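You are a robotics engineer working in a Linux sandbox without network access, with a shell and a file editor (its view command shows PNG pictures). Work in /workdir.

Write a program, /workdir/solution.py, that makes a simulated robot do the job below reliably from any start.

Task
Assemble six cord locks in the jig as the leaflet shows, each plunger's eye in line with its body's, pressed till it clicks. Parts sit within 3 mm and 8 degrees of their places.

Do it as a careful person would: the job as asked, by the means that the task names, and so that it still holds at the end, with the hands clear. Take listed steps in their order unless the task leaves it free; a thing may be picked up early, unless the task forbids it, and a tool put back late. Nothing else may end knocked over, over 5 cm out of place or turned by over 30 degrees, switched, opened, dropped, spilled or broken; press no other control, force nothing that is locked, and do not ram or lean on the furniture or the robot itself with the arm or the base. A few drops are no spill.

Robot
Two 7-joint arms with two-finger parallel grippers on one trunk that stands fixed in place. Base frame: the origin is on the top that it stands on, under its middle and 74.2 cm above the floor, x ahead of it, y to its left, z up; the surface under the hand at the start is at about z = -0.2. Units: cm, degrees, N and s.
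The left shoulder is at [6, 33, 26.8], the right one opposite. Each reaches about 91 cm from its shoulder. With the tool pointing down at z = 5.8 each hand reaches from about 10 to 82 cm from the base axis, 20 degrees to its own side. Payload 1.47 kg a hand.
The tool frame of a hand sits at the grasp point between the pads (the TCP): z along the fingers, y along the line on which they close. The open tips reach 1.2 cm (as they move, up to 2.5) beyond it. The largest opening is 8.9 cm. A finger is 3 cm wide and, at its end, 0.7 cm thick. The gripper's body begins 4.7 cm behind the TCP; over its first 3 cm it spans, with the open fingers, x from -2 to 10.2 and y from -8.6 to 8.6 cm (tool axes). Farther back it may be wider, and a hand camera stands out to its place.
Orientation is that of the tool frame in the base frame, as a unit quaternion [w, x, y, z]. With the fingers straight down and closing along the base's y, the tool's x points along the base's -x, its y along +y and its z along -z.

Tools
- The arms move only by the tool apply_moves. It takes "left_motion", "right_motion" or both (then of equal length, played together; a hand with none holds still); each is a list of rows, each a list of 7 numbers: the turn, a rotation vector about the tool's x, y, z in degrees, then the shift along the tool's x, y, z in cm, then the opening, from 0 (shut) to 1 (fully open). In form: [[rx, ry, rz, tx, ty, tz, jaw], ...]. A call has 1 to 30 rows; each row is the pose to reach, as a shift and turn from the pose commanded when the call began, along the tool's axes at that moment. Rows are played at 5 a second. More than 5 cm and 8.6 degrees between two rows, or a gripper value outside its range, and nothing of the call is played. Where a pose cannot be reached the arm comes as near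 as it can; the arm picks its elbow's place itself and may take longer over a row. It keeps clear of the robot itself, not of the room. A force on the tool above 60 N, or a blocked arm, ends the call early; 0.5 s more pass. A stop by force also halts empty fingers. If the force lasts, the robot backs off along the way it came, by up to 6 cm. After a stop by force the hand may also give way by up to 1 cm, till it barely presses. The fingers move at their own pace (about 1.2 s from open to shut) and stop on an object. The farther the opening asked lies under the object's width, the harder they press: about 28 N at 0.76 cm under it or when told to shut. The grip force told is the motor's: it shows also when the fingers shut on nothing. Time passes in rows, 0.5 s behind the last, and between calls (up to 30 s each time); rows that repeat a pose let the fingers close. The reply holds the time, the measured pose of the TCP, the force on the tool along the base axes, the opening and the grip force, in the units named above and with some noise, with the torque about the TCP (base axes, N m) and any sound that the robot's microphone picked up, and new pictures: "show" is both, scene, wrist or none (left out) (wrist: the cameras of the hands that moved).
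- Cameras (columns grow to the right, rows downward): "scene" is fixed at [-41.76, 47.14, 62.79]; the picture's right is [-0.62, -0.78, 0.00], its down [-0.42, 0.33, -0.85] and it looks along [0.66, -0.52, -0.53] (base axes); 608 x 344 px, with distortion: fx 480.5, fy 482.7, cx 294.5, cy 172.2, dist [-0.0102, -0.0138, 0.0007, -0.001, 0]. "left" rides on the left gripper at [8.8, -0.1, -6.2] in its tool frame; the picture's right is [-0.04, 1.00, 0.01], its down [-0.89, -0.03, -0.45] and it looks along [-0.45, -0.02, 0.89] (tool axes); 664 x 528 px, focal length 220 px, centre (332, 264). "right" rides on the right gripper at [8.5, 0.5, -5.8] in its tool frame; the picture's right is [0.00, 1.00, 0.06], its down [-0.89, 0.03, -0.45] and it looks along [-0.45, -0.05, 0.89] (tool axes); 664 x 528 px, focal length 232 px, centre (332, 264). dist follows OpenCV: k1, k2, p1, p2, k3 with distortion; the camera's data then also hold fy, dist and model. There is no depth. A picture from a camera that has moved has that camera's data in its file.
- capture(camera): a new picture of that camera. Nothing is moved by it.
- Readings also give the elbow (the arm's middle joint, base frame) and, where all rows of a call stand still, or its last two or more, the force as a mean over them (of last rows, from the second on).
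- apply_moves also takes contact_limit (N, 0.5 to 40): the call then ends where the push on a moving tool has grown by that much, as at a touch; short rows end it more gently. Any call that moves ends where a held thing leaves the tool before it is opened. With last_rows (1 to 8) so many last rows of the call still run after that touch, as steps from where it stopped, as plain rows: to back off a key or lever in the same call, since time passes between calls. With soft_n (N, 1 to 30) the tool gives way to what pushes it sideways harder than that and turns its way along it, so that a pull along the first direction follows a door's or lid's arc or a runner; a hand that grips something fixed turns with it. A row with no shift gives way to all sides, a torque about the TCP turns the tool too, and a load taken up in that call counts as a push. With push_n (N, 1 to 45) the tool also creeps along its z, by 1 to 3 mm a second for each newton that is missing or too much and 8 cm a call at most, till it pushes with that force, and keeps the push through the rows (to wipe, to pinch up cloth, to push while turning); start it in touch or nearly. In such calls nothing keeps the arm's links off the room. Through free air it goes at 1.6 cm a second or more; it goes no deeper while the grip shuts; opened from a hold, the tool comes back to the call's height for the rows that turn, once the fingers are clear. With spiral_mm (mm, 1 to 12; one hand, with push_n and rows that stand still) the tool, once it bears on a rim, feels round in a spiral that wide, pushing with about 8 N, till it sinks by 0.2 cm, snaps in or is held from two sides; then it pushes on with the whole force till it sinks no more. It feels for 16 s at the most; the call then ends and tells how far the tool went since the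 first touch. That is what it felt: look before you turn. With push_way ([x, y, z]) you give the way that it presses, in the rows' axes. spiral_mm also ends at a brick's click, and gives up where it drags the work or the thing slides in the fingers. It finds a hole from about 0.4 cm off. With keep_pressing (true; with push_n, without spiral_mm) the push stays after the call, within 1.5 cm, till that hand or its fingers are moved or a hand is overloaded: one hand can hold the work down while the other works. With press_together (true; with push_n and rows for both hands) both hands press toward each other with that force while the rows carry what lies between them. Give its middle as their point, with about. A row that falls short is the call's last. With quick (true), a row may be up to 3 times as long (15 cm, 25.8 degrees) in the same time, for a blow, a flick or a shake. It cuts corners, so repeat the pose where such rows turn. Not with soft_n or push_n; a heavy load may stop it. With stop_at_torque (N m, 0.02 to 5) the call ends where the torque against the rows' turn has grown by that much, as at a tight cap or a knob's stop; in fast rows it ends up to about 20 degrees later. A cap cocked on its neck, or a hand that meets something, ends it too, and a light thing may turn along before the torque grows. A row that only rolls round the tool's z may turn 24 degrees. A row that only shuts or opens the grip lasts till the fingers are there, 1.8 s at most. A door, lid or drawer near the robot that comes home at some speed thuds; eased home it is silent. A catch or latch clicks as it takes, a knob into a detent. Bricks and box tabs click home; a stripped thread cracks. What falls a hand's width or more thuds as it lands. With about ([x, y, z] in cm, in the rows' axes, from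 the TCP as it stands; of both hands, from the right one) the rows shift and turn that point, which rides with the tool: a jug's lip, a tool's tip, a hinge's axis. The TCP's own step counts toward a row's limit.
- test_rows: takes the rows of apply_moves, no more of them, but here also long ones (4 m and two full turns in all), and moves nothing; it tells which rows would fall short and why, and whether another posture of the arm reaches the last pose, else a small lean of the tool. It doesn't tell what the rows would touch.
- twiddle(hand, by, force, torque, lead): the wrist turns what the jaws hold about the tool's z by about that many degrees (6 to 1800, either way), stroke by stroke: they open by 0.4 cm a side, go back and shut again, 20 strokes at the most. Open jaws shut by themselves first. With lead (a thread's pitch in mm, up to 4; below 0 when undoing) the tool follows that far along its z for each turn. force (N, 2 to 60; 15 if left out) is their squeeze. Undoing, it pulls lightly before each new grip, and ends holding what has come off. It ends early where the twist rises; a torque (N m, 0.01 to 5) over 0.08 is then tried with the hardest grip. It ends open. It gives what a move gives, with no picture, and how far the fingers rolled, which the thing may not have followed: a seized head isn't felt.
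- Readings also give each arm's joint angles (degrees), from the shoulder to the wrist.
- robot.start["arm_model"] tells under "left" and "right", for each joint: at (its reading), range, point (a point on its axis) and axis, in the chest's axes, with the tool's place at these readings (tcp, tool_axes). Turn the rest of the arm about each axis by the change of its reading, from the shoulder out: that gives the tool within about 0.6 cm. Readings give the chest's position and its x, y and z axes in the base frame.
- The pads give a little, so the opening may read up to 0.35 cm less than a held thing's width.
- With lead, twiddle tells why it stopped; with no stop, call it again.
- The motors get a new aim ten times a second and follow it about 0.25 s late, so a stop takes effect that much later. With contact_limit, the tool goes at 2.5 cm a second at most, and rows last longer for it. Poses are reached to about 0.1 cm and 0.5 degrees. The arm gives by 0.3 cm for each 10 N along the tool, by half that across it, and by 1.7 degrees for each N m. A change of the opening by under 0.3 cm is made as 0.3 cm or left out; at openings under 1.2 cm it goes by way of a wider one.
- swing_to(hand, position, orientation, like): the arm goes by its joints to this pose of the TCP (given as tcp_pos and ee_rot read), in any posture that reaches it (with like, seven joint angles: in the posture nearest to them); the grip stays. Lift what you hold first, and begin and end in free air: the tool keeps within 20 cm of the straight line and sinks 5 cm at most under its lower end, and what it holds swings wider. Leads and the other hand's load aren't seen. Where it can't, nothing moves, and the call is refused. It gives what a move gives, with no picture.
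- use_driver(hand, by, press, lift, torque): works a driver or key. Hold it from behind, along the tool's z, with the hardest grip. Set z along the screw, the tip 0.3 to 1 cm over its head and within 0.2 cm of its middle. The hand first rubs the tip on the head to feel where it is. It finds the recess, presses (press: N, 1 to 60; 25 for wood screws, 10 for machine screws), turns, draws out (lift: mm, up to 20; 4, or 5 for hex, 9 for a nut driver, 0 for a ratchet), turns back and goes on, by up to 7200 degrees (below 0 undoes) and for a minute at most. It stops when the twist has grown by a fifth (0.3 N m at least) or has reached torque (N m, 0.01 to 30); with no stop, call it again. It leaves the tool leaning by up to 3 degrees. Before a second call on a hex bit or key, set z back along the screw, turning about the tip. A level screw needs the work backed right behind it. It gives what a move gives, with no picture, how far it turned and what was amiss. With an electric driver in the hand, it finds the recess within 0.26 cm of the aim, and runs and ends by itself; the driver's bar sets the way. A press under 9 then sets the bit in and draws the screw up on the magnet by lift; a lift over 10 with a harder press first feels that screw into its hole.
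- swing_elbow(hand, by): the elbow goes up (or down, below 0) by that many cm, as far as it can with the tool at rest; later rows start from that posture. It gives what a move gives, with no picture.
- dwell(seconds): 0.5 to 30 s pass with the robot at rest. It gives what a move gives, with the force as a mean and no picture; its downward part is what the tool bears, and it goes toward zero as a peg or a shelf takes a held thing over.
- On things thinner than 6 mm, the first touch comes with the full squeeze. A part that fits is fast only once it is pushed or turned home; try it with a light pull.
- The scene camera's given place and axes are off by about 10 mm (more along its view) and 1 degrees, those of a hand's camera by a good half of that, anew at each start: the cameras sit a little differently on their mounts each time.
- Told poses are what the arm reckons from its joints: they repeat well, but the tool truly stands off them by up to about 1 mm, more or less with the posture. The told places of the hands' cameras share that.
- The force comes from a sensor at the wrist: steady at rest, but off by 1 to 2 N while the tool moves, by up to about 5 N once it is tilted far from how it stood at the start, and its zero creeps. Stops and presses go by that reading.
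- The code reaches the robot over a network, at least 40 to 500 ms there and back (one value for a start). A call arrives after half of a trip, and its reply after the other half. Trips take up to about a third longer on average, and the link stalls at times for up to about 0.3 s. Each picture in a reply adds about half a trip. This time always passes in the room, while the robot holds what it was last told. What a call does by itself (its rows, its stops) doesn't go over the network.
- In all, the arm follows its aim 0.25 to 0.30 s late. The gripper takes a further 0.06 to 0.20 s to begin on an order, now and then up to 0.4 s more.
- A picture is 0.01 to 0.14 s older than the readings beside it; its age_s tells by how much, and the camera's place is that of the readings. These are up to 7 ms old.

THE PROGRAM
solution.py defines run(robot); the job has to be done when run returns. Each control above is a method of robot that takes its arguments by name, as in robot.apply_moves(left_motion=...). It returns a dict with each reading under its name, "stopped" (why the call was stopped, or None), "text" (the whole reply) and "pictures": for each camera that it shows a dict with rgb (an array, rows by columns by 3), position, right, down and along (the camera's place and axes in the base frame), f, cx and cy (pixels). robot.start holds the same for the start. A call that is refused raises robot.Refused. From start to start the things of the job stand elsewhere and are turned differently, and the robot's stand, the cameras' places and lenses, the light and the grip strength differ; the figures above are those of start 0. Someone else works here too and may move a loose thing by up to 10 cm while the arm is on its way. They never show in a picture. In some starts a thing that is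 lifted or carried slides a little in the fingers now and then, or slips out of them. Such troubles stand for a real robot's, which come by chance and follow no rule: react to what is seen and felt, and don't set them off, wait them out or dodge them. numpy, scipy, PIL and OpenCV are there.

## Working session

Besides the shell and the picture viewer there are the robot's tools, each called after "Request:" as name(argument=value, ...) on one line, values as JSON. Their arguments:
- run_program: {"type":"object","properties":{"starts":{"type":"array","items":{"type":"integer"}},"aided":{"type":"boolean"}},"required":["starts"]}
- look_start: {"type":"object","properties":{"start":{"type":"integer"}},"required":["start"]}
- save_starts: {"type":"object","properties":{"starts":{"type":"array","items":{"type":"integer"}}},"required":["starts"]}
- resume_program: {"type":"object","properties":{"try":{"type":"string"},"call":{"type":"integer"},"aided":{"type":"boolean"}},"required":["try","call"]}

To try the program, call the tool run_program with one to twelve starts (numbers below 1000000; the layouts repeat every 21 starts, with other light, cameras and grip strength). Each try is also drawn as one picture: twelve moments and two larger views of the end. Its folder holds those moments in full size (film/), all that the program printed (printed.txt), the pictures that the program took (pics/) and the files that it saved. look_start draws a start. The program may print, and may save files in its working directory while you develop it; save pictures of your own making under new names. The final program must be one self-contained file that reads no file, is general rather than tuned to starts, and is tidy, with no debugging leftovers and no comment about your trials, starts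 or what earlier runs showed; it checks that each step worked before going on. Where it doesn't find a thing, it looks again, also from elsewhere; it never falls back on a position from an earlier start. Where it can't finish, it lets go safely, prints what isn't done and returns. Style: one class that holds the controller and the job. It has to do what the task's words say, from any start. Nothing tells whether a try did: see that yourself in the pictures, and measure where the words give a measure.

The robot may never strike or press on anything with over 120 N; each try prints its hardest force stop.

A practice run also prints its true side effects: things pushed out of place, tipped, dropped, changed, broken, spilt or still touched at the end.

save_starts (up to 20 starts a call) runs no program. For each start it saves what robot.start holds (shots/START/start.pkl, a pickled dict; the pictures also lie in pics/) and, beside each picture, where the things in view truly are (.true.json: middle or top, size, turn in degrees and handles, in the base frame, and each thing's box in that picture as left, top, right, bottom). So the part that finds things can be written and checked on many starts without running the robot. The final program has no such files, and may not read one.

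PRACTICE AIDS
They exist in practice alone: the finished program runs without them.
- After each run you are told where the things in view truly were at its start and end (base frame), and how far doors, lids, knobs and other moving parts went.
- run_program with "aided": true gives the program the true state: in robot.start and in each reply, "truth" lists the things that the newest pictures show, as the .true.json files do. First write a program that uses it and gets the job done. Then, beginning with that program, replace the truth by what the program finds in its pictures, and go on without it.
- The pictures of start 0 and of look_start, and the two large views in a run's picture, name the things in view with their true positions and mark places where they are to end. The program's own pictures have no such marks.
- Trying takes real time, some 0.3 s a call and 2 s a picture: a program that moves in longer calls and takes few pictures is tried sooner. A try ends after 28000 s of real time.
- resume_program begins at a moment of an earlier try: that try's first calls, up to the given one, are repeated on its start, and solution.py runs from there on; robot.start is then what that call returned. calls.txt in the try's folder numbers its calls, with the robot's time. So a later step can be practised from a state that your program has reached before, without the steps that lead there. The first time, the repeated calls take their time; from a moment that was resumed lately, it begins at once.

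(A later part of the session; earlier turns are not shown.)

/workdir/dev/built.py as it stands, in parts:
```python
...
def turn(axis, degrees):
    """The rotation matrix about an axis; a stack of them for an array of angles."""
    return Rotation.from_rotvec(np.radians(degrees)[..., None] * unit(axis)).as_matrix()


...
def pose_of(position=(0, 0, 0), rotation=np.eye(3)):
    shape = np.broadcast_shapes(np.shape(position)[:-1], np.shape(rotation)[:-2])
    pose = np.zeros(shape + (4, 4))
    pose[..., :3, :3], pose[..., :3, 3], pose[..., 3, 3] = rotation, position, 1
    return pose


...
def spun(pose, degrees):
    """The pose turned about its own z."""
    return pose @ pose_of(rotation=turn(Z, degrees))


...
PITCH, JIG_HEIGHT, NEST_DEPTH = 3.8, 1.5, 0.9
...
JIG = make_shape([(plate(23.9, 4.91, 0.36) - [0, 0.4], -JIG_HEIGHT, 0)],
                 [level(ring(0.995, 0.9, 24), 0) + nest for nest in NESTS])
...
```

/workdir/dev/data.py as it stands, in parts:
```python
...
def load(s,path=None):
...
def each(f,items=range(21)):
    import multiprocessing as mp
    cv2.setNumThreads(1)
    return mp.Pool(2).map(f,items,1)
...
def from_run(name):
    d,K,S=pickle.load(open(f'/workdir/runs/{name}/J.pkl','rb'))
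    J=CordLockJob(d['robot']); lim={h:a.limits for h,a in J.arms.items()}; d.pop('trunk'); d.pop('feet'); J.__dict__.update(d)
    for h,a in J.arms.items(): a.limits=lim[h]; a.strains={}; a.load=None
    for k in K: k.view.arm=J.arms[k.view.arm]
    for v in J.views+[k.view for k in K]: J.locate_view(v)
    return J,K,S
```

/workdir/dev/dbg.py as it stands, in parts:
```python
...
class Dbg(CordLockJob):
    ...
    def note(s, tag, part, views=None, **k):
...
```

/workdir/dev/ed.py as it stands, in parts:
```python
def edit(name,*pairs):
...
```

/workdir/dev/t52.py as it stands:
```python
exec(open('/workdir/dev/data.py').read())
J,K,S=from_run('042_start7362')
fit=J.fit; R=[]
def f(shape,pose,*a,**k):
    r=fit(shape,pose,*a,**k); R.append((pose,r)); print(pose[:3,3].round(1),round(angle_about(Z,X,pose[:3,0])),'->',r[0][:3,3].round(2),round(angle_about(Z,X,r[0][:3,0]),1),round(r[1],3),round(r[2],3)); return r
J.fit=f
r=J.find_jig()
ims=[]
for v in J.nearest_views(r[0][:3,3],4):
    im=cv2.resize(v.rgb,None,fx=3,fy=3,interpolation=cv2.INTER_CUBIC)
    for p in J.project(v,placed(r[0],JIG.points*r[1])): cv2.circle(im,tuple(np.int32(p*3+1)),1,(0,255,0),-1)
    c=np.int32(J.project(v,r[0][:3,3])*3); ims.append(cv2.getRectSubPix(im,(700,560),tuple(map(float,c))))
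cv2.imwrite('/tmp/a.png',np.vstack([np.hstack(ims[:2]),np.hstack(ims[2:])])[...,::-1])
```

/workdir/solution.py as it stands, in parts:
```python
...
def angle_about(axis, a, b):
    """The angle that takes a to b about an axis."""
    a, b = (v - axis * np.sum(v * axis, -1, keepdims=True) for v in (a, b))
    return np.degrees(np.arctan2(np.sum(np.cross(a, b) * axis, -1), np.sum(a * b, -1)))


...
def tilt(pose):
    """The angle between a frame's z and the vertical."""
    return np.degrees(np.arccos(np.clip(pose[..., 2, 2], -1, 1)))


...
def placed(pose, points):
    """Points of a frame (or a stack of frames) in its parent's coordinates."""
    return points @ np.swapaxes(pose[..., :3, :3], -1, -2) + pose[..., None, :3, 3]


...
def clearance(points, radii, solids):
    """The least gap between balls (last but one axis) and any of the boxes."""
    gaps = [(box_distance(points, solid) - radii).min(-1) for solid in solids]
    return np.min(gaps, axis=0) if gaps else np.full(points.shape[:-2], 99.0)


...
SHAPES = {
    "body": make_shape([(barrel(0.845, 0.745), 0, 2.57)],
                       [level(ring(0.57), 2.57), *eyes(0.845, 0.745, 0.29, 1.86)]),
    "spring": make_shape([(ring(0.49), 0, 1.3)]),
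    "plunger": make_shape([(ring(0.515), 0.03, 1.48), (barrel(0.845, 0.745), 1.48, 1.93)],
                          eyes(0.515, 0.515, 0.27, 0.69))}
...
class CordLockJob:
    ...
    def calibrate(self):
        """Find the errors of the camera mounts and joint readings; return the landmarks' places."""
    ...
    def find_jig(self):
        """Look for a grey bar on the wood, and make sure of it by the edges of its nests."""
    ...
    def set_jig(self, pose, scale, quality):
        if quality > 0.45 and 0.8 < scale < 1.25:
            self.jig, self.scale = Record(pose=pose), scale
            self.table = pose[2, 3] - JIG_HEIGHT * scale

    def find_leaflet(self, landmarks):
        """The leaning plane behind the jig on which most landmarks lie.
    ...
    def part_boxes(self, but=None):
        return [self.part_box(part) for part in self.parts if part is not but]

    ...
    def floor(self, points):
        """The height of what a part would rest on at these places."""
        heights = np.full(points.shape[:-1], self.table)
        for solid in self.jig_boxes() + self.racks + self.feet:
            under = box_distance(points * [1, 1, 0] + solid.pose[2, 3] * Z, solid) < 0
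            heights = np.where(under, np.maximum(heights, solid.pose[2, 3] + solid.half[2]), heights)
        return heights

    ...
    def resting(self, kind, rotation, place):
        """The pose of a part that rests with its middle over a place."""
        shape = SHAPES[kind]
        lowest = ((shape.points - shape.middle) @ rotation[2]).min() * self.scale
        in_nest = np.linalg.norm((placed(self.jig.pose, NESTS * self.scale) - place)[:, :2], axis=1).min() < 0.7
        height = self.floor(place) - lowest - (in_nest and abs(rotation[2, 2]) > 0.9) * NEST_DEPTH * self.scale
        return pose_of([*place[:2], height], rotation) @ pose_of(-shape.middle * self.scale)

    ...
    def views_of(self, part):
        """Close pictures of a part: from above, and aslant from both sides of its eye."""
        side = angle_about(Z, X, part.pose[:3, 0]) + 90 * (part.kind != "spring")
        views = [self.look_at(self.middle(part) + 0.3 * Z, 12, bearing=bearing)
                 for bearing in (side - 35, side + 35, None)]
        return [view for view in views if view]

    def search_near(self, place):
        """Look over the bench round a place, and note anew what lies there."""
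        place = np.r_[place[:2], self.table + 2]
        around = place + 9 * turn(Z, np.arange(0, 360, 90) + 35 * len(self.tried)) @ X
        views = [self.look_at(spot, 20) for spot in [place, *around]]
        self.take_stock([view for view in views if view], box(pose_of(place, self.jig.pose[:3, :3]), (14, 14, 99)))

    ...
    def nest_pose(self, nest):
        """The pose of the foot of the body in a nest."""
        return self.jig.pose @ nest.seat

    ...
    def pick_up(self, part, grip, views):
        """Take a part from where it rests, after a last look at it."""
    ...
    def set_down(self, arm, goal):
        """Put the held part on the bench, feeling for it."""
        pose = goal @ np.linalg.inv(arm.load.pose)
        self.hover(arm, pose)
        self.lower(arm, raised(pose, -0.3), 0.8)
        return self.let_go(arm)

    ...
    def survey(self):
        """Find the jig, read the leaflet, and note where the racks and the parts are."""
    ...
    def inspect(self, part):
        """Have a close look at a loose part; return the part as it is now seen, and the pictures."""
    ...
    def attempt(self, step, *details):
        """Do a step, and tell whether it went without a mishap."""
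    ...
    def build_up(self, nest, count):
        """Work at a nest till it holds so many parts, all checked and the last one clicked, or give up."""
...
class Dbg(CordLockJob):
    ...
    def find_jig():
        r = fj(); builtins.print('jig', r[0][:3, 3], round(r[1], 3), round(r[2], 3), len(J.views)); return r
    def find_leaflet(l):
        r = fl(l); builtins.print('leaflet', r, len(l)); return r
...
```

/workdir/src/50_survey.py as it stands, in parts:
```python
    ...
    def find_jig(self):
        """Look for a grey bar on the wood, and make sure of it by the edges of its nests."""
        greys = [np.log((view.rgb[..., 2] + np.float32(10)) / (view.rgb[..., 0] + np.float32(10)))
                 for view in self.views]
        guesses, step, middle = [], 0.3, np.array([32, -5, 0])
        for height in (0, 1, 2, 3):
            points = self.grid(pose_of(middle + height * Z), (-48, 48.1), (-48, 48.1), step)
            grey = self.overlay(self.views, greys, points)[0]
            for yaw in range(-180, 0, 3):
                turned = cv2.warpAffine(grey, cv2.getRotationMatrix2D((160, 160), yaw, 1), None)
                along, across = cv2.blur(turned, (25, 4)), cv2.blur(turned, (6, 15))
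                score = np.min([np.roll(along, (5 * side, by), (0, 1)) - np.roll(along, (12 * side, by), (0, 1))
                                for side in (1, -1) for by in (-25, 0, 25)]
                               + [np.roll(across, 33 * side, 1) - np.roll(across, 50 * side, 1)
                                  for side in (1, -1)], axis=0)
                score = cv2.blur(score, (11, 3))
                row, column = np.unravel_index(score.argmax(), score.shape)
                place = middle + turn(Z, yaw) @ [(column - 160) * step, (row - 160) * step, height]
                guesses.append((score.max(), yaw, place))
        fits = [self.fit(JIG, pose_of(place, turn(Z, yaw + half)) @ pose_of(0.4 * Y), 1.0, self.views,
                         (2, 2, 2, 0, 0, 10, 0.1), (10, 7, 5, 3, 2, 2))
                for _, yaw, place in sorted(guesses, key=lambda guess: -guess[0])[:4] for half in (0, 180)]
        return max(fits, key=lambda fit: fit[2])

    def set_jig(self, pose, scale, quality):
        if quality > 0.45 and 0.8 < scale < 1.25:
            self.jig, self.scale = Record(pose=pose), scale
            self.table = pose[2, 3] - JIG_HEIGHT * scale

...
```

View /tmp/a.png

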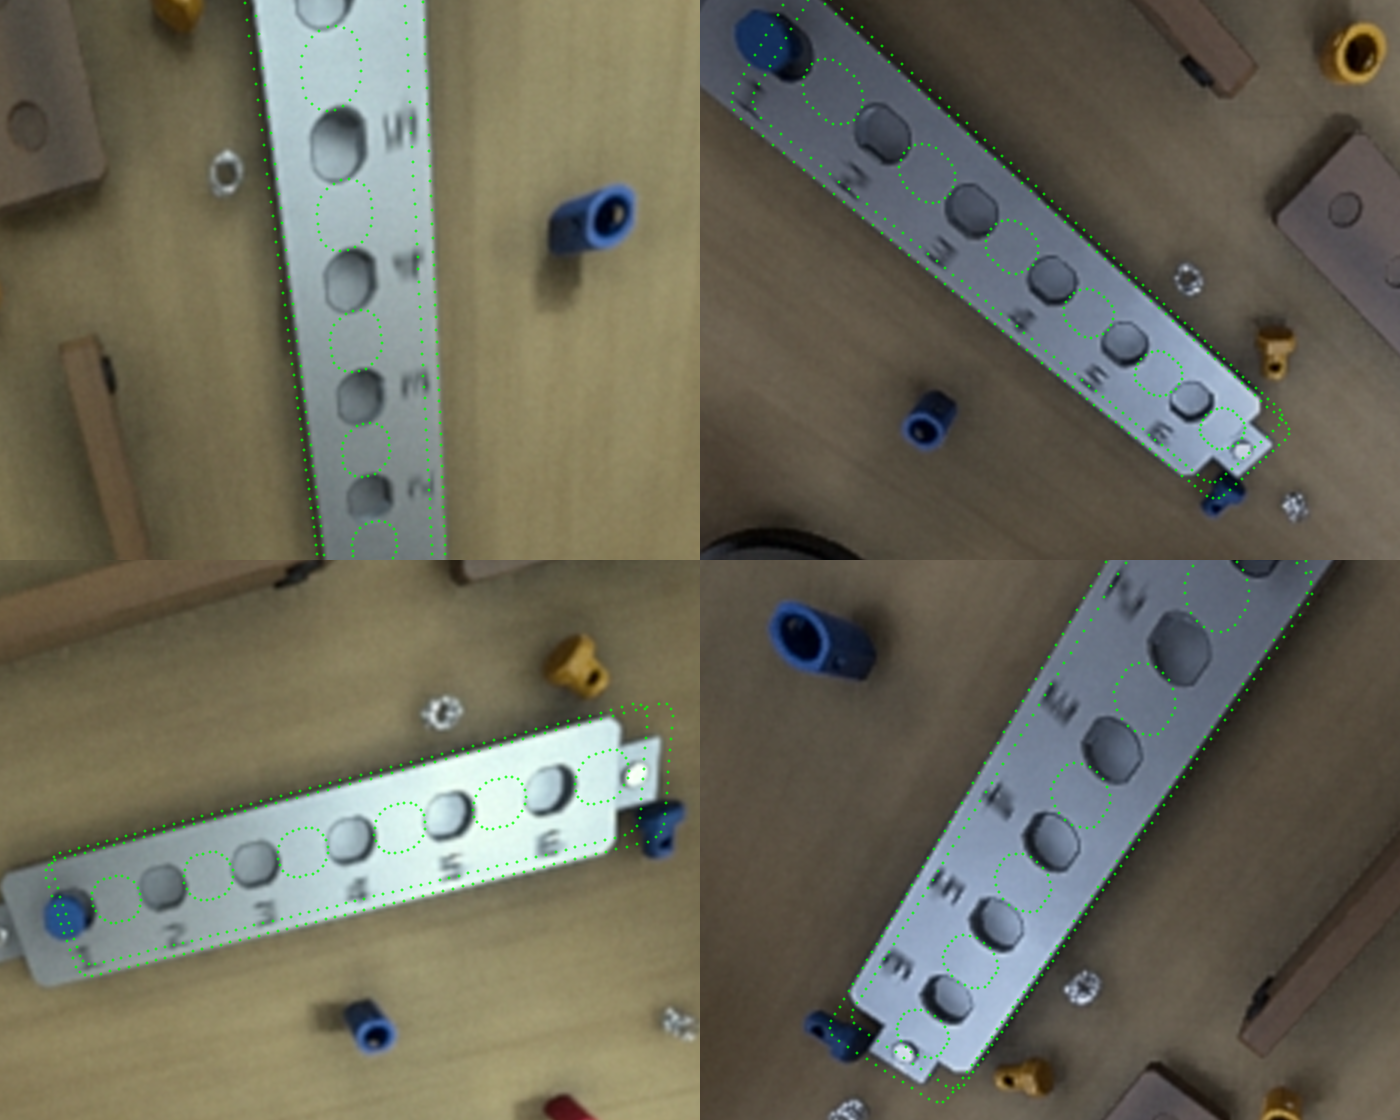

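```bash
cd /workdir && cat src/70_handle.py; cat runs/041_start3153/printed.txt | uniq -c | head -60; ls runs/041_start3153/pics | wc -l
```

```text
    # ---------------------------------------------------------- handling parts

    def take_hold(self, arm, part, pose, width):
        """Go down round a part and close the fingers on it."""
        self.close_in(arm, raised(pose, 1.8))
        self.close_in(arm, pose, 0.2, contact_limit=TOUCH)
        if self.tool_pose(arm)[2, 3] > pose[2, 3] + 0.25:
            self.setbacks.append((arm, pose))
            raise RuntimeError("the fingers met something on their way down")
        if abs(self.set_gap(arm, width - 0.6) - width) > 0.3:
            raise RuntimeError("the fingers did not close on the " + part.kind)
        held = np.linalg.inv(self.tool_pose(arm)) @ part.pose
        middle = placed(held, SHAPES[part.kind].middle[None] * self.scale)[0]
        arm.load = Record(pose=pose_of(-middle[1] * Y) @ held, middle=middle, width=width, origin=pose)
        self.forget(part)

    def lower(self, arm, pose, start, push=TOUCH):
        """Feel down to a pose from a height above it; tell how far short of it the tool ended."""
        self.close_in(arm, raised(pose, start), 0.4, contact_limit=TOUCH)
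        if not self.reply["stopped"]:
            self.close_in(arm, pose, 0.1, contact_limit=push)
        return self.tool_pose(arm)[2, 3] - pose[2, 3]

    def release(self, arm, width):
        """Open the fingers a little wider than a part, and lift the hand clear."""
        self.set_gap(arm, width + 0.6)
        self.slide(arm, raised(arm.aim, HOVER + 1), 1)

    def let_go(self, arm):
        """Let go of the part in the hand; tell where it was left."""
        load, arm.load = arm.load, None
        left_at = self.tool_pose(arm) @ load.pose
        self.release(arm, load.width)
        return left_at

    def pick_up(self, part, grip, views):
        """Take a part from where it rests, after a last look at it."""
        arm = grip.arm
        arm.gap = grip.opening
        self.hover(arm, grip.pose)
        last, before = self.look(arm), part.pose
        quality = self.refit(part, [last])
        moved, part.pose = np.linalg.norm(part.pose[:3, 3] - before[:3, 3]), before
        self.note('hover', part, last, quality=quality, moved=moved)
        if self.in_sight(last, self.middle(part)[None, None], self.screens() + self.part_boxes(but=part)):
            if quality < 0.25 or moved > 0.5:
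                raise RuntimeError(f"the {part.kind} is not where it was")
            self.refit(part, [last, *views])
        self.take_hold(arm, part, part.pose @ grip.hold, grip.width)
        self.slide(arm, raised(arm.aim, HOVER), 1)

    def set_down(self, arm, goal):
        """Put the held part on the bench, feeling for it."""
        pose = goal @ np.linalg.inv(arm.load.pose)
        self.hover(arm, pose)
        self.lower(arm, raised(pose, -0.3), 0.8)
        return self.let_go(arm)

    def jig_seen_in(self, views, hidden=()):
        return self.fit(JIG, self.jig.pose, self.scale, views, (0.08, 0.08, 0.08, 0.1, 0.1, 0.1, 0),
                        (3, 2, 2), self.racks + self.part_boxes() + list(hidden))[0]

    def insert(self, part, plan, nest):
        """Bring the held part over its nest and feel it in, trying beside the aim where it meets the rim."""
        arm = plan.arm
        self.hover(arm, plan.goal @ np.linalg.inv(arm.load.pose))
        view = self.look(arm)
        part.pose = self.tool_pose(arm) @ arm.load.pose
        self.note('over', part, view)
        goal = self.jig_seen_in([view], [self.part_box(part)]) @ np.linalg.inv(self.jig.pose) @ plan.goal
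        depth = self.nest_pose(nest)[2, 3] + RIMS[part.kind] * self.scale - plan.goal[2, 3]
        past, along = PAST[part.kind], unit(np.cross(arm.aim[:3, 1], Z))
        for x, y, yaw in AIMS:
            pose = (pose_of(x * along + y * arm.aim[:3, 1] - past * Z) @ spun(goal, yaw * (part.kind == "body"))
                    @ np.linalg.inv(arm.load.pose))
            short = self.lower(arm, pose, past + depth + 0.3, PUSHES[part.kind])
            self.note('lower', part, None, x=x, y=y, short=short - past, depth=depth, force=self.reply[arm.hand + '_ft_force'], stop=bool(self.reply['stopped']))
            if short - past < 0.45 * depth:
                return self.let_go(arm)
            self.slide(arm, raised(arm.aim, max(past + depth + 0.3 - short, 0.4)), 0.3)
        self.setbacks.append((arm, plan.pose))
        raise RuntimeError(f"the {part.kind} would not go in")

    def examine(self, part):
        """Look at a body or plunger in its nest: how far it is turned and stands proud; None if it is not seen."""
        views = self.views_of(part)
        others = [self.part_box(known) for known in self.parts if known is not part and known.kind != "spring"]
        starts = spun(raised(self.nest_pose(part.nest), SEATS[part.kind][0] * self.scale), np.arange(-90, 90, 15))
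        fits = [self.fit(SHAPES[part.kind], start, self.scale, views, (0.15, 0.15, 0.3, 1, 1, 10, 0),
                         (4, 3, 2, 2, 2), self.screens() + others) for start in (part.pose, *starts)]
        pose, _, quality = max(fits, key=lambda fit: fit[2])
        part.pose = self.jig.pose @ np.linalg.inv(self.jig_seen_in(views)) @ pose
        off = np.linalg.inv(self.nest_pose(part.nest)) @ part.pose
        self.note('exam', part, views, quality=quality)
        if quality < 0.35 or tilt(off) > 10 or np.linalg.norm(off[:2, 3]) > 0.4:
            return None
        return wrap(angle_about(Z, X, off[:3, 0]), 180), off[2, 3] - SEATS[part.kind][0] * self.scale

    def from_above(self, part, gaps, depth):
        """The easiest pose in which upright fingers reach that far below the top of a fitted part."""
        top = self.middle(part) + SHAPES[part.kind].half[2] * self.scale * Z
        yaws = np.array([yaw for yaw in range(0, 360, 15) if not depth or abs(wrap(yaw, 180)) > 50])
        poses = pose_of(top + (self.tip_reach(gaps[0]) - depth) * Z,
                        turn(Z, yaws + angle_about(Z, X, part.pose[:3, 0])) @ POINTING_DOWN)
        options = [Record(arm=arm, pose=pose,
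                          cost=cost + np.linalg.norm(pose - arm.aim, axis=0) @ [0.2, 0.2, 0, 0.02])
                   for arm in self.arms.values()
                   for pose, cost in zip(poses, self.crowding(arm, poses, gaps, self.obstacles(*part.nest.parts)))
                   if np.isfinite(cost)]
        option = next(self.easiest(options), None)
        if not option:
            raise RuntimeError(f"no hand can get at nest {part.nest.number}")
        arm = option.arm
        arm.gap = gaps[-1]
        self.hover(arm, option.pose)
        return arm, self.jig_seen_in([self.look(arm)]) @ np.linalg.inv(self.jig.pose) @ option.pose

    def straighten(self, part, by, proud):
        """Turn a fitted part about its axis, and push it down where it stands proud."""
        width = 2 * HOLDS[part.kind][0][1] * self.scale
        arm, pose = self.from_above(part, (width, width + 0.7), 0.45)
        self.take_hold(arm, part, pose, width)
        arm.load = None
        self.parts.append(part)
        self.close_in(arm, spun(pose, -by), contact_limit=2 * TOUCH)
        if proud > 0.2:
            self.lower(arm, raised(spun(pose, -by), -proud), proud, PUSHES[part.kind])
        self.release(arm, width)
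        part.pose = spun(part.pose, by)

    def count_parts(self, nest):
        """How many of its parts a nest shows from above: a coloured rim, a pale coil in it, a head on it."""
        foot = self.nest_pose(nest)
        view = self.look_at(foot[:3, 3] + 2.3 * Z, 12)
        if not view:
            raise RuntimeError(f"no camera can look into nest {nest.number}")
        rings = [level(ring(radius), height) for radius, height in
                 ((0.66, 2.57), (0.12, 1.45), (0.36, 1.45), (0.42, 1.45), (0.48, 1.45))]
        points = placed(self.jig_seen_in([view]) @ nest.seat, np.array(rings) * self.scale)
        rim, middle, *coil = np.float32(self.pick_pixels(view.rgb, self.project(view, points)))
        tint, bright = np.log(np.median(rim, axis=0) + 10) @ TINTS[nest.colour], rim.max(1).mean() + 1
        head, coil = middle.max(1).mean() / bright, (np.min(coil, 2).max(0).mean() - middle.min(1).mean()) / bright
        self.note('bore', Record(kind='body', colour=nest.colour, pose=foot), view, tint=tint, head=head, coil=coil)
        return 0 if tint < 0.4 else 3 if head > 0.8 else 2 if coil > 0.08 else 1

    def press(self, nest):
        """Push the plunger down with the shut fingertips, harder and harder, till it clicks."""
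        arm, pose = self.from_above(nest.parts[-1], (0,), 0)
        clicks, motion, drifted = self.clicks, arm.hand + "_motion", np.zeros(3)
        self.lower(arm, raised(pose, -0.1), 0.5)
        for force in PRESSES:
            drift = (pose[:3, 3] - self.tool_pose(arm)[:3, 3]) @ pose[:3, :3] * [1, 1, 0]
            if force <= 45:
                self.reply = self.robot.apply_moves(**{motion: [[0, 0, 0, *drift, 0]] * 10}, push_n=force)
            else:
                self.reply = self.robot.apply_moves(**{motion: [[0, 0, 0, *(drift + 0.2 * Z), 0]] * 10})
            drifted += drift
            self.listen()
            self.note('press', nest.parts[-1], None, force=self.reply[arm.hand + '_ft_force'], at=self.tool_pose(arm)[:3, 3] - pose[:3, 3], heard=self.reply.get("heard"))
            if self.clicks > clicks or self.reply["stopped"]:
                break
        slack = -drifted - (0.034 * force + 0.15) * Z
        shifts = [*np.linspace(slack / 6, slack, 6), slack - Z] if not self.reply["stopped"] else [-Z]
        self.reply = self.robot.apply_moves(**{motion: [[0, 0, 0, *shift, 0] for shift in shifts]})
        self.arrived(arm, [self.told_pose(arm)])
        self.slide(arm, raised(arm.aim, HOVER))
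      1 Mishap: the part slipped out of the fingers
      1 Mishap: the body is not where it was
      1 Mishap: the part slipped out of the fingers
      1 Mishap: the fingers did not close on the spring
      2 Mishap: the spring is not where it was
      3 Mishap: the fingers did not close on the spring
      1 Mishap: the spring is not where it was
      1 Mishap: no spring was found for nest 6
      1 Mishap: the spring is not where it was
      6 Mishap: the fingers did not close on the spring
      1 Mishap: the spring is not where it was
     15 Mishap: the fingers did not close on the spring
      1 Done: the blue cord lock in nest 1.
      1 Done: the red cord lock in nest 2.
      1 Done: the yellow cord lock in nest 3.
      1 Done: the yellow cord lock in nest 4.
      1 Done: the blue cord lock in nest 5.
      1 Not done: nest 6 has no spring.
1140
```

View /workdir/runs/041_start3153/film.png

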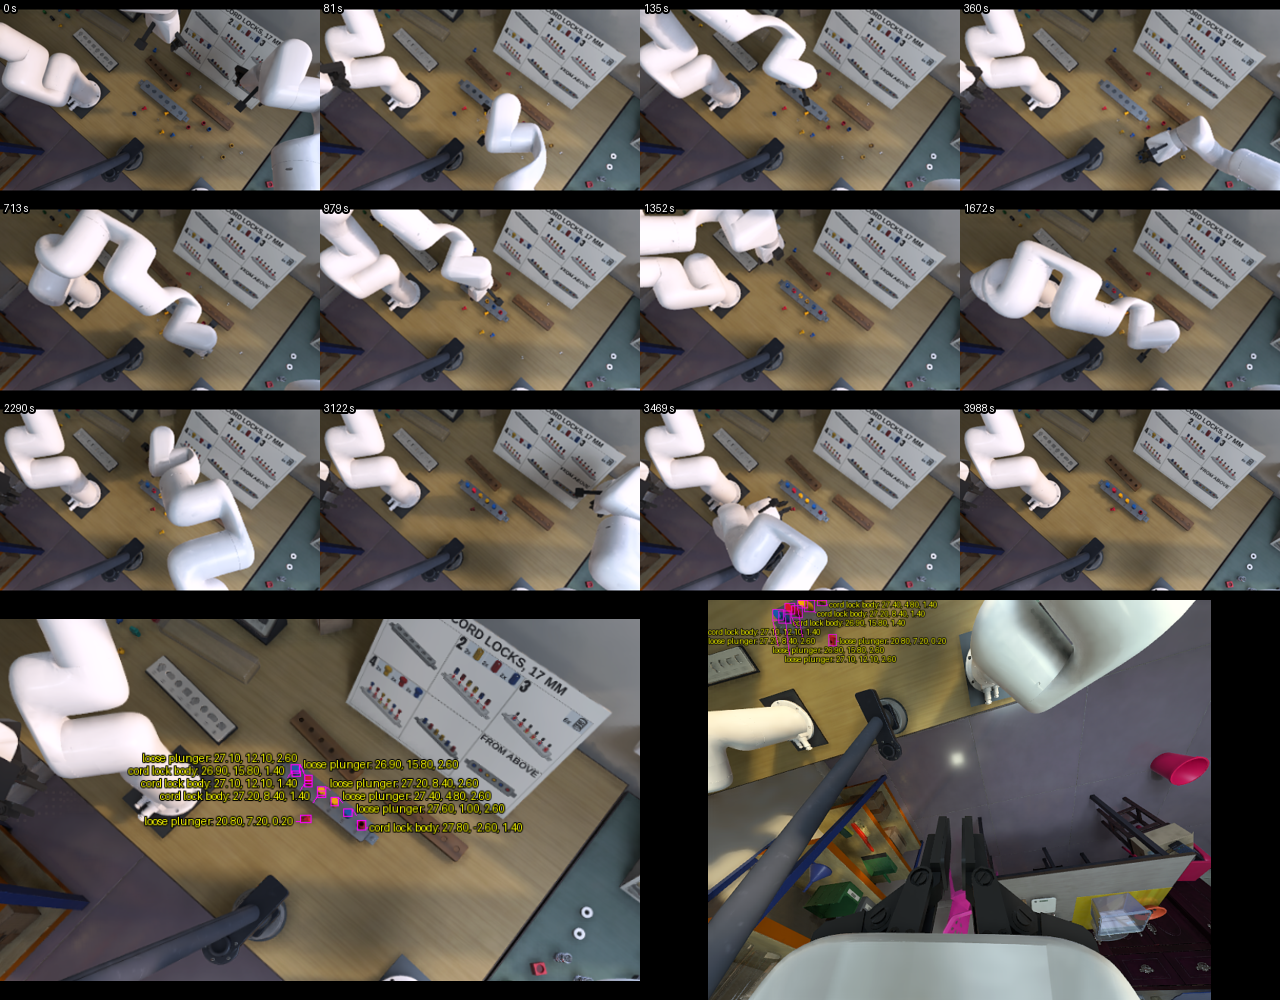

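```bash
cd /workdir && cat > dev/t53.py <<'E'
import json,glob,cv2,numpy as np,sys
p=np.array([28.2,-4.4,1.6]); out=[]
for f in sorted(glob.glob('runs/041_start3153/pics/*.json'),key=lambda f:int(f.split('/')[-1].split('_')[0])):
    if 'scene' in f: continue
    c=json.load(open(f)); R=np.array([c['right'],c['down'],c['along']]); l=R@(p-c['position'])
    if l[2]<3: continue
    u=c['f']*l[:2]/l[2]+[c['cx'],c['cy']]
    if not(20<u[0]<640 and 20<u[1]<500) or np.linalg.norm(l)>19: continue
    half=3*c['f']/l[2]; x,y=np.meshgrid(*[np.linspace(-half,half,160)]*2)
    im=cv2.remap(cv2.imread(f[:-4]+'png'),np.float32(x+u[0]),np.float32(y+u[1]),cv2.INTER_CUBIC)
    im=(255*(im/255)**.8).astype('u1'); cv2.putText(im,f.split('/')[-1][:-5]+' %.0f'%np.linalg.norm(l),(2,10),0,.4,(0,255,0)); out.append(im)
print(len(out)); out=[out[i] for i in np.linspace(0,len(out)-1,min(40,len(out))).astype(int)]
out+=[out[0]*0]*(-len(out)%8)
cv2.imwrite('/tmp/a.png',np.vstack([np.hstack(out[i:i+8]) for i in range(0,len(out),8)]))
E
python3 dev/t53.py
```

```text
108
```

View /tmp/a.png

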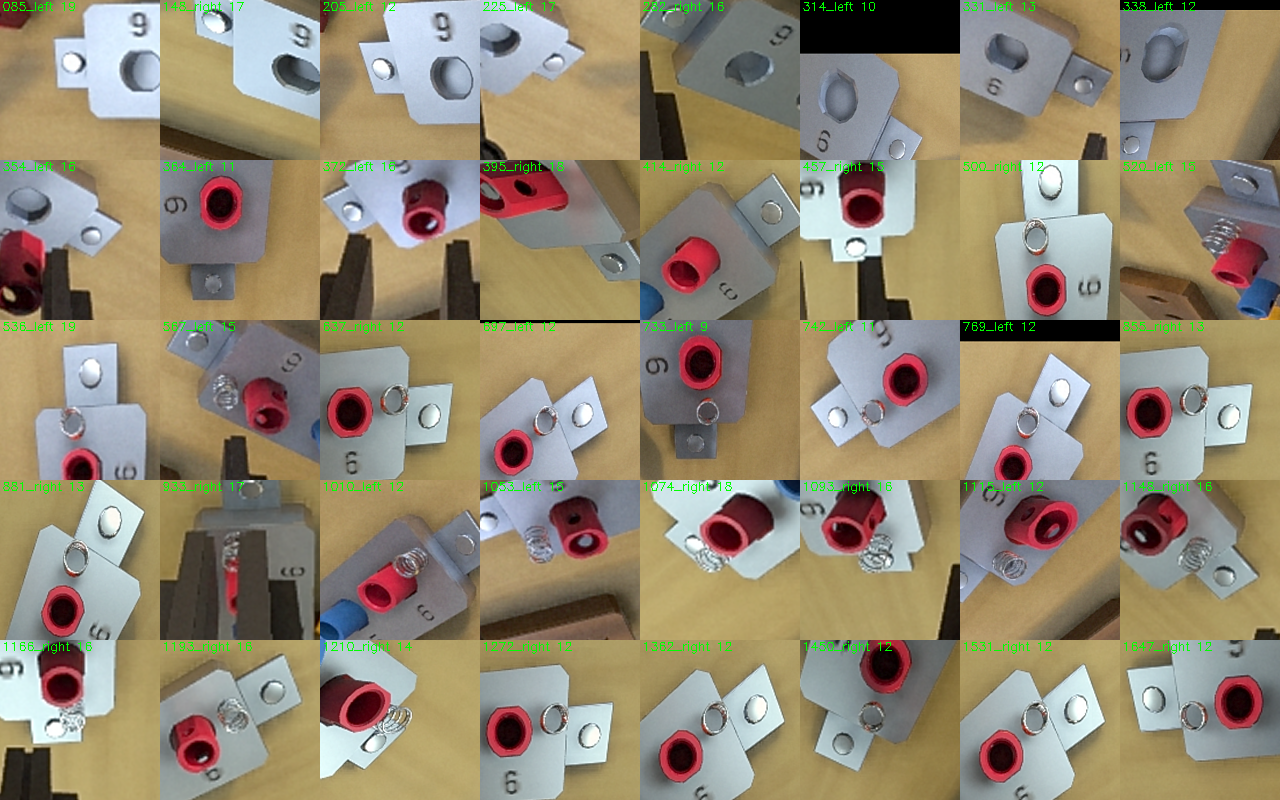

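```bash
cd /workdir && python3 - <<'E'
exec(open('dev/ed.py').read())
edit('50_survey.py',(('''        fits = [self.fit(JIG, pose_of(place, turn(Z, yaw + half))''','''    def set_jig'''),
'''
        def best_fit(middles):
            return max((self.fit(JIG, spun(middle, half) @ pose_of(0.4 * Y), 1.0, self.views,
                                 (2, 2, 2, 0, 0, 10, 0.1), (10, 7, 5, 3, 2, 2))
                        for middle in middles for half in (0, 180)), key=lambda fit: fit[2])

        bar = best_fit(pose for _, pose in sorted(guesses, key=lambda guess: -guess[0])[:4])[0]
        return best_fit(bar @ pose_of([shift, -0.4, 0]) for shift in np.linspace(-PITCH, PITCH, 9))

'''),
("guesses.append((score.max(), yaw, place))","guesses.append((score.max(), pose_of(place, turn(Z, yaw))))"))
E
sh dev/mk.sh; cat dev/harness.py | head -20; python3 dev/t52.py | tail -19; cat src/60_plan.py
```

```text
built
exec(open('/workdir/dev/common.py').read())
_src=''.join(open(f).read() for f in sorted(glob.glob('/workdir/src/*.py')))
open('/workdir/dev/built.py','w').write(_src)
sys.path.insert(0,'/workdir/dev')
from built import *
def old_views(J,V):
    out=[]
    for v in V:
        h=v['hand']; q=np.roll(Rotation.from_matrix(v['tool'][:3,:3]).as_quat(),1)
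        J.reply=dict(J.reply); J.reply.update({h+'_tcp_pos':v['tool'][:3,3],h+'_ee_rot':q,h+'_joint angles':v['q'],h+'_finger_gap':v.get('gap',8.89)})
        w=J.make_view(J.arms[h],v['pic']); w.truth=v.get('truth'); w.tag=v.get('tag'); out.append(w)
    return out
[22.6 -4.2  3. ] 78 -> [22.04 -3.79  1.46] 78.2 0.971 0.224
[23.5 -0.   1. ] -102 -> [23.49 -0.05  0.89] -101.9 1.009 0.373
[22.7  0.1  1. ] 78 -> [22.64 -0.08  0.83] 78.1 1.01 0.355
[23.3 -1.   1. ] -102 -> [23.14 -1.9   0.99] -101.9 1.006 0.681
[22.5 -0.8  1. ] 78 -> [22.44 -1.37  1.19] 78.2 0.974 0.266
[23.1 -1.9  1. ] -102 -> [23.14 -1.9   0.99] -101.9 1.006 0.681
[22.4 -1.7  1. ] 78 -> [22.34 -1.76  1.  ] 78.1 1.006 0.476
[22.9 -2.8  1. ] -102 -> [23.14 -1.9   0.99] -101.9 1.006 0.681
[22.2 -2.7  1. ] 78 -> [22.2  -2.66  1.24] 78.2 0.981 0.254
[22.7 -3.8  1. ] -102 -> [22.72 -3.78  0.94] -101.9 1.009 0.392
[22.  -3.6  1. ] 78 -> [21.98 -3.47  0.99] 78.1 1.008 0.39
[22.5 -4.7  1. ] -102 -> [22.37 -5.61  1.04] -101.8 1.0 0.511
[21.8 -4.5  1. ] 78 -> [21.84 -4.26  1.06] 78.1 1.005 0.363
[22.4 -5.6  1. ] -102 -> [22.35 -5.64  0.99] -101.9 1.007 0.547
[21.6 -5.5  1. ] 78 -> [21.6  -5.33  1.03] 78.2 1.004 0.363
[22.2 -6.5  1. ] -102 -> [22.35 -5.64  0.99] -101.9 1.007 0.547
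[21.4 -6.4  1. ] 78 -> [21.22 -7.08  1.  ] 78.2 1.001 0.32
[22.  -7.5  1. ] -102 -> [21.94 -7.52  0.96] -101.9 1.009 0.345
[21.2 -7.3  1. ] 78 -> [21.2 -7.2  1. ] 78.1 1.008 0.344

    # --------------------------------------------------------- planning grips

    def crowding(self, arm, poses, gaps, solids):
        """The cost of tool poses for how near the hand comes to things; infinite where it would touch."""
        tips = placed(poses, np.concatenate([self.finger_points(gap) for gap in gaps]))
        near = [solid for solid in solids[1:] if box_distance(poses[:, :3, 3], solid).min() < 5]
        fingers = np.minimum(clearance(tips, 0, near), 2 * (tips[..., 2].min(1) - self.table) - 0.1)
        palm = self.hand_gap(arm, poses, max(gaps), solids, fingers=False)
        cost = 12 * np.maximum(0, 0.45 - fingers) ** 2 + 1.5 * np.maximum(0, 1.5 - palm) ** 2
        return np.where((fingers > 0.02) & (palm > 0.3), cost, np.inf)

    def obstacles(self, *passable):
        return (self.furniture() + self.fences + self.trunk + self.feet
                + [self.part_box(part) for part in self.parts if not any(part is p for p in passable)])

    def pinches(self, part):
        """Where the fingers can close on a part: point, direction, width, and if it can go in so."""
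        _, flat_way, axis = part.pose[:3, :3].T
        lying = abs(axis[2]) < 0.7
        ways = np.outer((1, -1), unit(np.cross(Z, axis))) if lying else turn(axis, np.arange(0, 360, 15)) @ flat_way
        for (i, (height, radius, flat)), way in itertools.product(enumerate(HOLDS[part.kind]), ways):
            square, point = abs(way @ flat_way), part.pose[:3, 3] + height * self.scale * axis
            width = 2 * self.scale * (flat if square > 0.99 else radius)
            if lying:
                for skew in (0, 14, -14):
                    yield point, turn(Z, skew) @ way, width, i == 0 and not skew
            elif (radius == flat or not 0.8 < square < 0.99) and (i == 0 or axis[2] < 0):
                yield point, way, width, i == 0
        if lying:
            outline = placed(part.pose, SHAPES[part.kind].points * self.scale)
            for way in np.cross(Z, ways):
                yield self.middle(part), way, 2 * SHAPES[part.kind].half[2] * self.scale, False
                for diagonal in turn(Z, np.array([-35, 35])) @ way:
                    corners = outline[np.argsort(outline @ diagonal)[[0, -1]]]
                    yield corners.mean(0), diagonal, np.ptp(corners @ diagonal), False

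    def placing_costs(self, arm, poses, width, solids):
        return ((180 - tilt(poses)) / 40) ** 2 + self.crowding(arm, poses, (width, width + 0.6), solids)

    def grips(self, part, to_fit, goals, costs):
        """The grips on a resting part for which there is room, with the least cost of using each."""
        leans, asides, depths = np.transpose(list(itertools.product(
            np.arange(-60, 61, 7.5 if 45 < tilt(part.pose) < 135 else 15), (-1, -0.5, 0, 0.5, 1), (0.42, 0.28))))
        solids, outline = self.obstacles(part), placed(part.pose, SHAPES[part.kind].points * self.scale)
        order, options = np.argsort(costs), []
        unlike = order[np.unique(np.round(goals[order, 2], 2), axis=0, return_index=True)[1]]
        for (point, way, width, fits), arm in itertools.product(self.pinches(part), self.arms.values()):
            down = unit(way * way[2] - Z)
            shifts = np.c_[asides * (1.5 - depths), 0 * depths, depths - self.tip_reach(width)]
            poses = pose_of(point, np.c_[np.cross(way, down), way, down] @ turn(Y, leans)) @ pose_of(shifts)
            x, y, z = placed(np.linalg.inv(poses), outline).T
            jammed = np.any((abs(x) < 1.6) & (z < self.tip_reach(width) + 0.1) & (abs(y) > width / 2 + 0.2), 0)
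            if jammed.all() or to_fit and not fits:
                continue
            holds = np.linalg.inv(part.pose) @ poses
            wide, narrow = (self.crowding(arm, poses, (width, width + play), solids) for play in (0.9, 0.5))
            taking = (np.minimum(wide, narrow + 0.5) + (leans / 40) ** 2 + 0.4 * asides ** 2 + 10 * (0.42 - depths)
                      + 8 * max(0, width / self.scale - 2 * SHAPES[part.kind].half[2])
                      + 0.7 * (abs(way @ part.pose[:3, 2]) > 0.1))
            placing = np.min([costs[i] + self.placing_costs(arm, goals[i] @ holds, width, solids[:1])
                              for i in unlike], axis=0)
            options += [Record(arm=arm, pose=poses[i], hold=holds[i], width=width, placing=placing[i],
                               opening=width + (0.9 if wide[i] < narrow[i] + 0.5 else 0.5), cost=taking[i] + placing[i])
                        for i in np.flatnonzero(~jammed & np.isfinite(taking + placing)
                                                & ((tilt(holds) > 127) | (not to_fit)))]
        return options

    def plan(self, part, goals, costs, nest=None):
        """The easiest way to take a part and bring it to one of the goals, or None."""
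        solids, best = self.obstacles(part, *(nest.parts if nest and part.kind == "plunger" else [])), None
        for grip in itertools.islice(self.easiest(self.grips(part, bool(nest), goals, costs), 3000), 150):
            if best and grip.cost + 1 > best.cost:
                break
            poses = goals @ grip.hold
            totals = grip.cost - grip.placing + costs + self.placing_costs(grip.arm, poses, grip.width, solids)
            options = [Record(arm=grip.arm, pose=pose, grip=grip, goal=goal, nest=nest, cost=total)
                       for pose, goal, total in zip(poses, goals, totals)
                       if total < (best.cost if best else np.inf) and abs(pose[2, 1]) < 0.2]
            found = next(self.easiest(options, 60), None)
            if found and (not best or found.cost < best.cost):
                best = found
        return best

    def bench_goals(self, part, leans):
        """Poses of a part, tipped by one of the leans, at a few places with much room; and their costs."""
        points = self.grid(raised(self.jig.pose, -JIG_HEIGHT * self.scale), (-24, 38), (-18, 18), 1.5).reshape(-1, 3)
        room = np.minimum(clearance(points[:, None], 0, self.obstacles(part)[1:]),
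                          clearance(points[:, None] + 10 * Z, 8, self.screens()))
        hinge = np.cross(part.pose[:3, 2], Z) if 45 < tilt(part.pose) < 135 else part.pose[:3, 0]
        goals, costs = [], []
        for rank in range(4):
            place = points[room.argmax()]
            for (i, lean), yaw in itertools.product(enumerate(leans), range(0, 360, 45)):
                goals.append(self.resting(part.kind, turn(Z, yaw) @ turn(hinge, lean) @ part.pose[:3, :3], place))
                costs.append(0.3 * (rank + i) if room.max() > 2.8 else np.inf)
            room[np.linalg.norm(points - place, axis=1) < 9] = 0
        return np.array(goals), np.array(costs)

    def plan_next_move(self, part, nest):
        """The easiest way to bring a part into a nest, or None.

        A part that stands on its head is first laid down, and a body that lies is first stood up.
        """
        now = tilt(part.pose)
        if now > 135:
            return self.plan(part, *self.bench_goals(part, (60, -60)))
        if now > 45 and part.kind == "body":
            return self.plan(part, *self.bench_goals(part, (now, now - 8, now - 16)))
        yaws, seats = np.arange(0, 360, 30 if part.kind == "spring" else 180), SEATS[part.kind]
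        goals = np.concatenate([spun(raised(self.nest_pose(nest), seat * self.scale), yaws) for seat in seats])
        costs = np.repeat(2.0 * np.arange(len(seats)), len(yaws))
        plan = self.plan(part, goals, costs, nest)
        if not plan and part.kind == "spring" and now > 45:
            part.pose = part.pose @ pose_of(2 * SHAPES["spring"].middle * self.scale, turn(X, 180))
            plan = self.plan(part, goals, costs, nest)
        return plan

    def plan_setting_aside(self, part, nest):
        """The easiest way to move a part to a clear place; with a nest, so that the next move is easy."""
        (goals, costs), pose, plans = self.bench_goals(part, [0]), part.pose, []
        while len(plans) < 8:
            plan = self.plan(part, goals, costs)
            if not plan or not nest:
                return plans[0] if plans else plan
            part.pose = plan.goal
            onward, part.pose = self.plan_next_move(part, nest), pose
            plan.cost = onward.cost if onward else np.inf
            plans = sorted([*plans, plan], key=lambda known: known.cost)
            if plan.cost < EASY:
                break
            costs[np.abs(goals - plan.goal).max((1, 2)) < 0.1] = np.inf
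        return plans[0]

    def nest_pose(self, nest):
        """The pose of the foot of the body in a nest."""
        return self.jig.pose @ nest.seat
```

```bash
cd /workdir && cat > dev/t54.py <<'E'
exec(open('/workdir/dev/data.py').read())
import time
def f(name):
    J,K,S=from_run(name); true=J.jig.pose; J.views=J.views[:8]; J.matches=np.zeros((0,6))
    for v in J.views: v.marks=None
    for a in J.arms.values(): a.errors=np.zeros(12)
    L=J.calibrate(); t=time.process_time(); p,s,q=J.find_jig(); t=time.process_time()-t
    d=np.linalg.inv(true)@p; J.set_jig(p,s,q); n=J.find_leaflet(L)
    return f'{name[4:]} q{q:.2f} off{np.linalg.norm(d[:3,3]):.2f} {angle_about(Z,X,d[:3,0]):.1f} leaf {n} t{t:.0f}'
names=[os.path.basename(os.path.dirname(p)) for p in sorted(glob.glob('runs/03[249]_*/J.pkl'))]
print(' | '.join(each(f,names)))
E
python3 dev/t54.py
cat > dev/x3.py <<'E'

def _assemble(J):
    J.survey()
    for _, nest in itertools.product(range(2), J.nests): J.build_up(nest, 1)
    rng = np.random.default_rng(int(J.scale * 1e6))
    def scatter(part, i):
        part, views = J.inspect(part)
        for _ in range(30):
            if i < 4 or not J.racks: place = placed(J.jig.pose, np.array([[rng.uniform(-11.3, 11.3), rng.uniform(-2.3, 1.5), 0]]) * J.scale)[0]
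            else:
                rack = max(J.racks, key=lambda r: r.half[1] + rng.uniform(0, .2)); place = placed(rack.pose, rng.uniform(-1, 1, (1, 3)) * (rack.half - .5))[0]
            place[2] = J.floor(place) + .6
            if clearance(place[None], .6, J.part_boxes(but=part)) < 0: continue
            lean = 75 if tilt(part.pose) < 45 and i % 2 else 0
            goals = np.array([J.resting('spring', turn(Z, yaw) @ turn(X, lean) @ part.pose[:3, :3], place) for yaw in range(0, 360, 20)])
            plan = J.plan(part, goals, np.zeros(len(goals)))
            if plan: break
        J.pick_up(part, plan.grip, views); part.pose = J.set_down(plan.arm, plan.goal); J.parts.append(part)
    for i, part in enumerate([p for p in J.parts if p.kind == 'spring']):
        try: scatter(part, i)
        except Exception as e: print('scatter', e); J.attempt(J.make_safe)
    look = J.look; taken = []
    def keep(arm):
        taken.append(look(arm)); return taken[-1]
    J.look = keep; J.take_stock = lambda *a: None
    dummy = J.nests[0].parts[0]
    for place in (J.nest_pose(J.nests[1])[:3, 3], J.nest_pose(J.nests[4])[:3, 3] + 5 * J.jig.pose[:3, 1]):
        J.search_near(place); J.note('near', dummy, list(taken)); taken.clear()
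    true = {}
    for k in J.kept:
        if k.tag == 'near':
            for t in k.view.truth:
                if t['name'] == 'small spring' and all(np.linalg.norm(np.subtract(t['centre'], c)) > .5 for c in true): true[tuple(t['centre'])] = t
    for t in true.values():
        part = Record(kind='spring', colour='steel', nest=None, pose=pose_of(t['centre'], turn(Z, t['yaw']) @ turn(X, t['tilt'])) @ pose_of(-SHAPES['spring'].middle * J.scale))
        J.note('close', part, J.views_of(part))
    del J.look, J.take_stock
Dbg.assemble = _assemble
E
cat src/*.py dev/dbg.py dev/x3.py > solution.py; python3 -m py_compile solution.py && echo ok
```

```text
start12 q0.70 off0.89 -0.0 leaf 239 t4 | start13 q0.56 off0.21 -0.1 leaf 226 t4 | start16 q0.63 off0.33 0.2 leaf 345 t4 | start20 q0.73 off0.65 -0.0 leaf 192 t4 | start3 q0.69 off0.10 0.1 leaf 216 t4 | start7 q0.74 off0.67 0.0 leaf 247 t4 | start12 q0.71 off0.94 -0.0 leaf 247 t4 | start21 q0.62 off0.35 -0.0 leaf 339 t5 | start22 q0.67 off0.45 -0.1 leaf 175 t4 | start23 q0.75 off0.12 0.1 leaf 117 t4 | start25 q0.79 off0.70 -0.2 leaf 156 t4 | start26 q0.66 off0.44 0.0 leaf 121 t4 | start37 q0.59 off0.35 -0.1 leaf 319 t4 | start41 q0.67 off0.31 0.0 leaf 209 t4 | start27 q0.72 off0.91 0.0 leaf 261 t4 | start29 q0.66 off0.38 0.2 leaf 206 t4 | start30 q0.67 off0.52 -0.2 leaf 330 t4 | start31 q0.67 off0.12 0.0 leaf 520 t4 | start32 q0.59 off0.15 0.2 leaf 208 t4 | start35 q0.62 off0.24 -0.3 leaf 111 t4 | start36 q0.83 off0.16 -0.1 leaf 133 t4 | start38 q0.63 off0.06 -0.0 leaf 200 t4 | start39 q0.58 off0.79 0.1 leaf 338 t4 | start40 q0.73 off0.29 -0.2 leaf 147 t4
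ok
```

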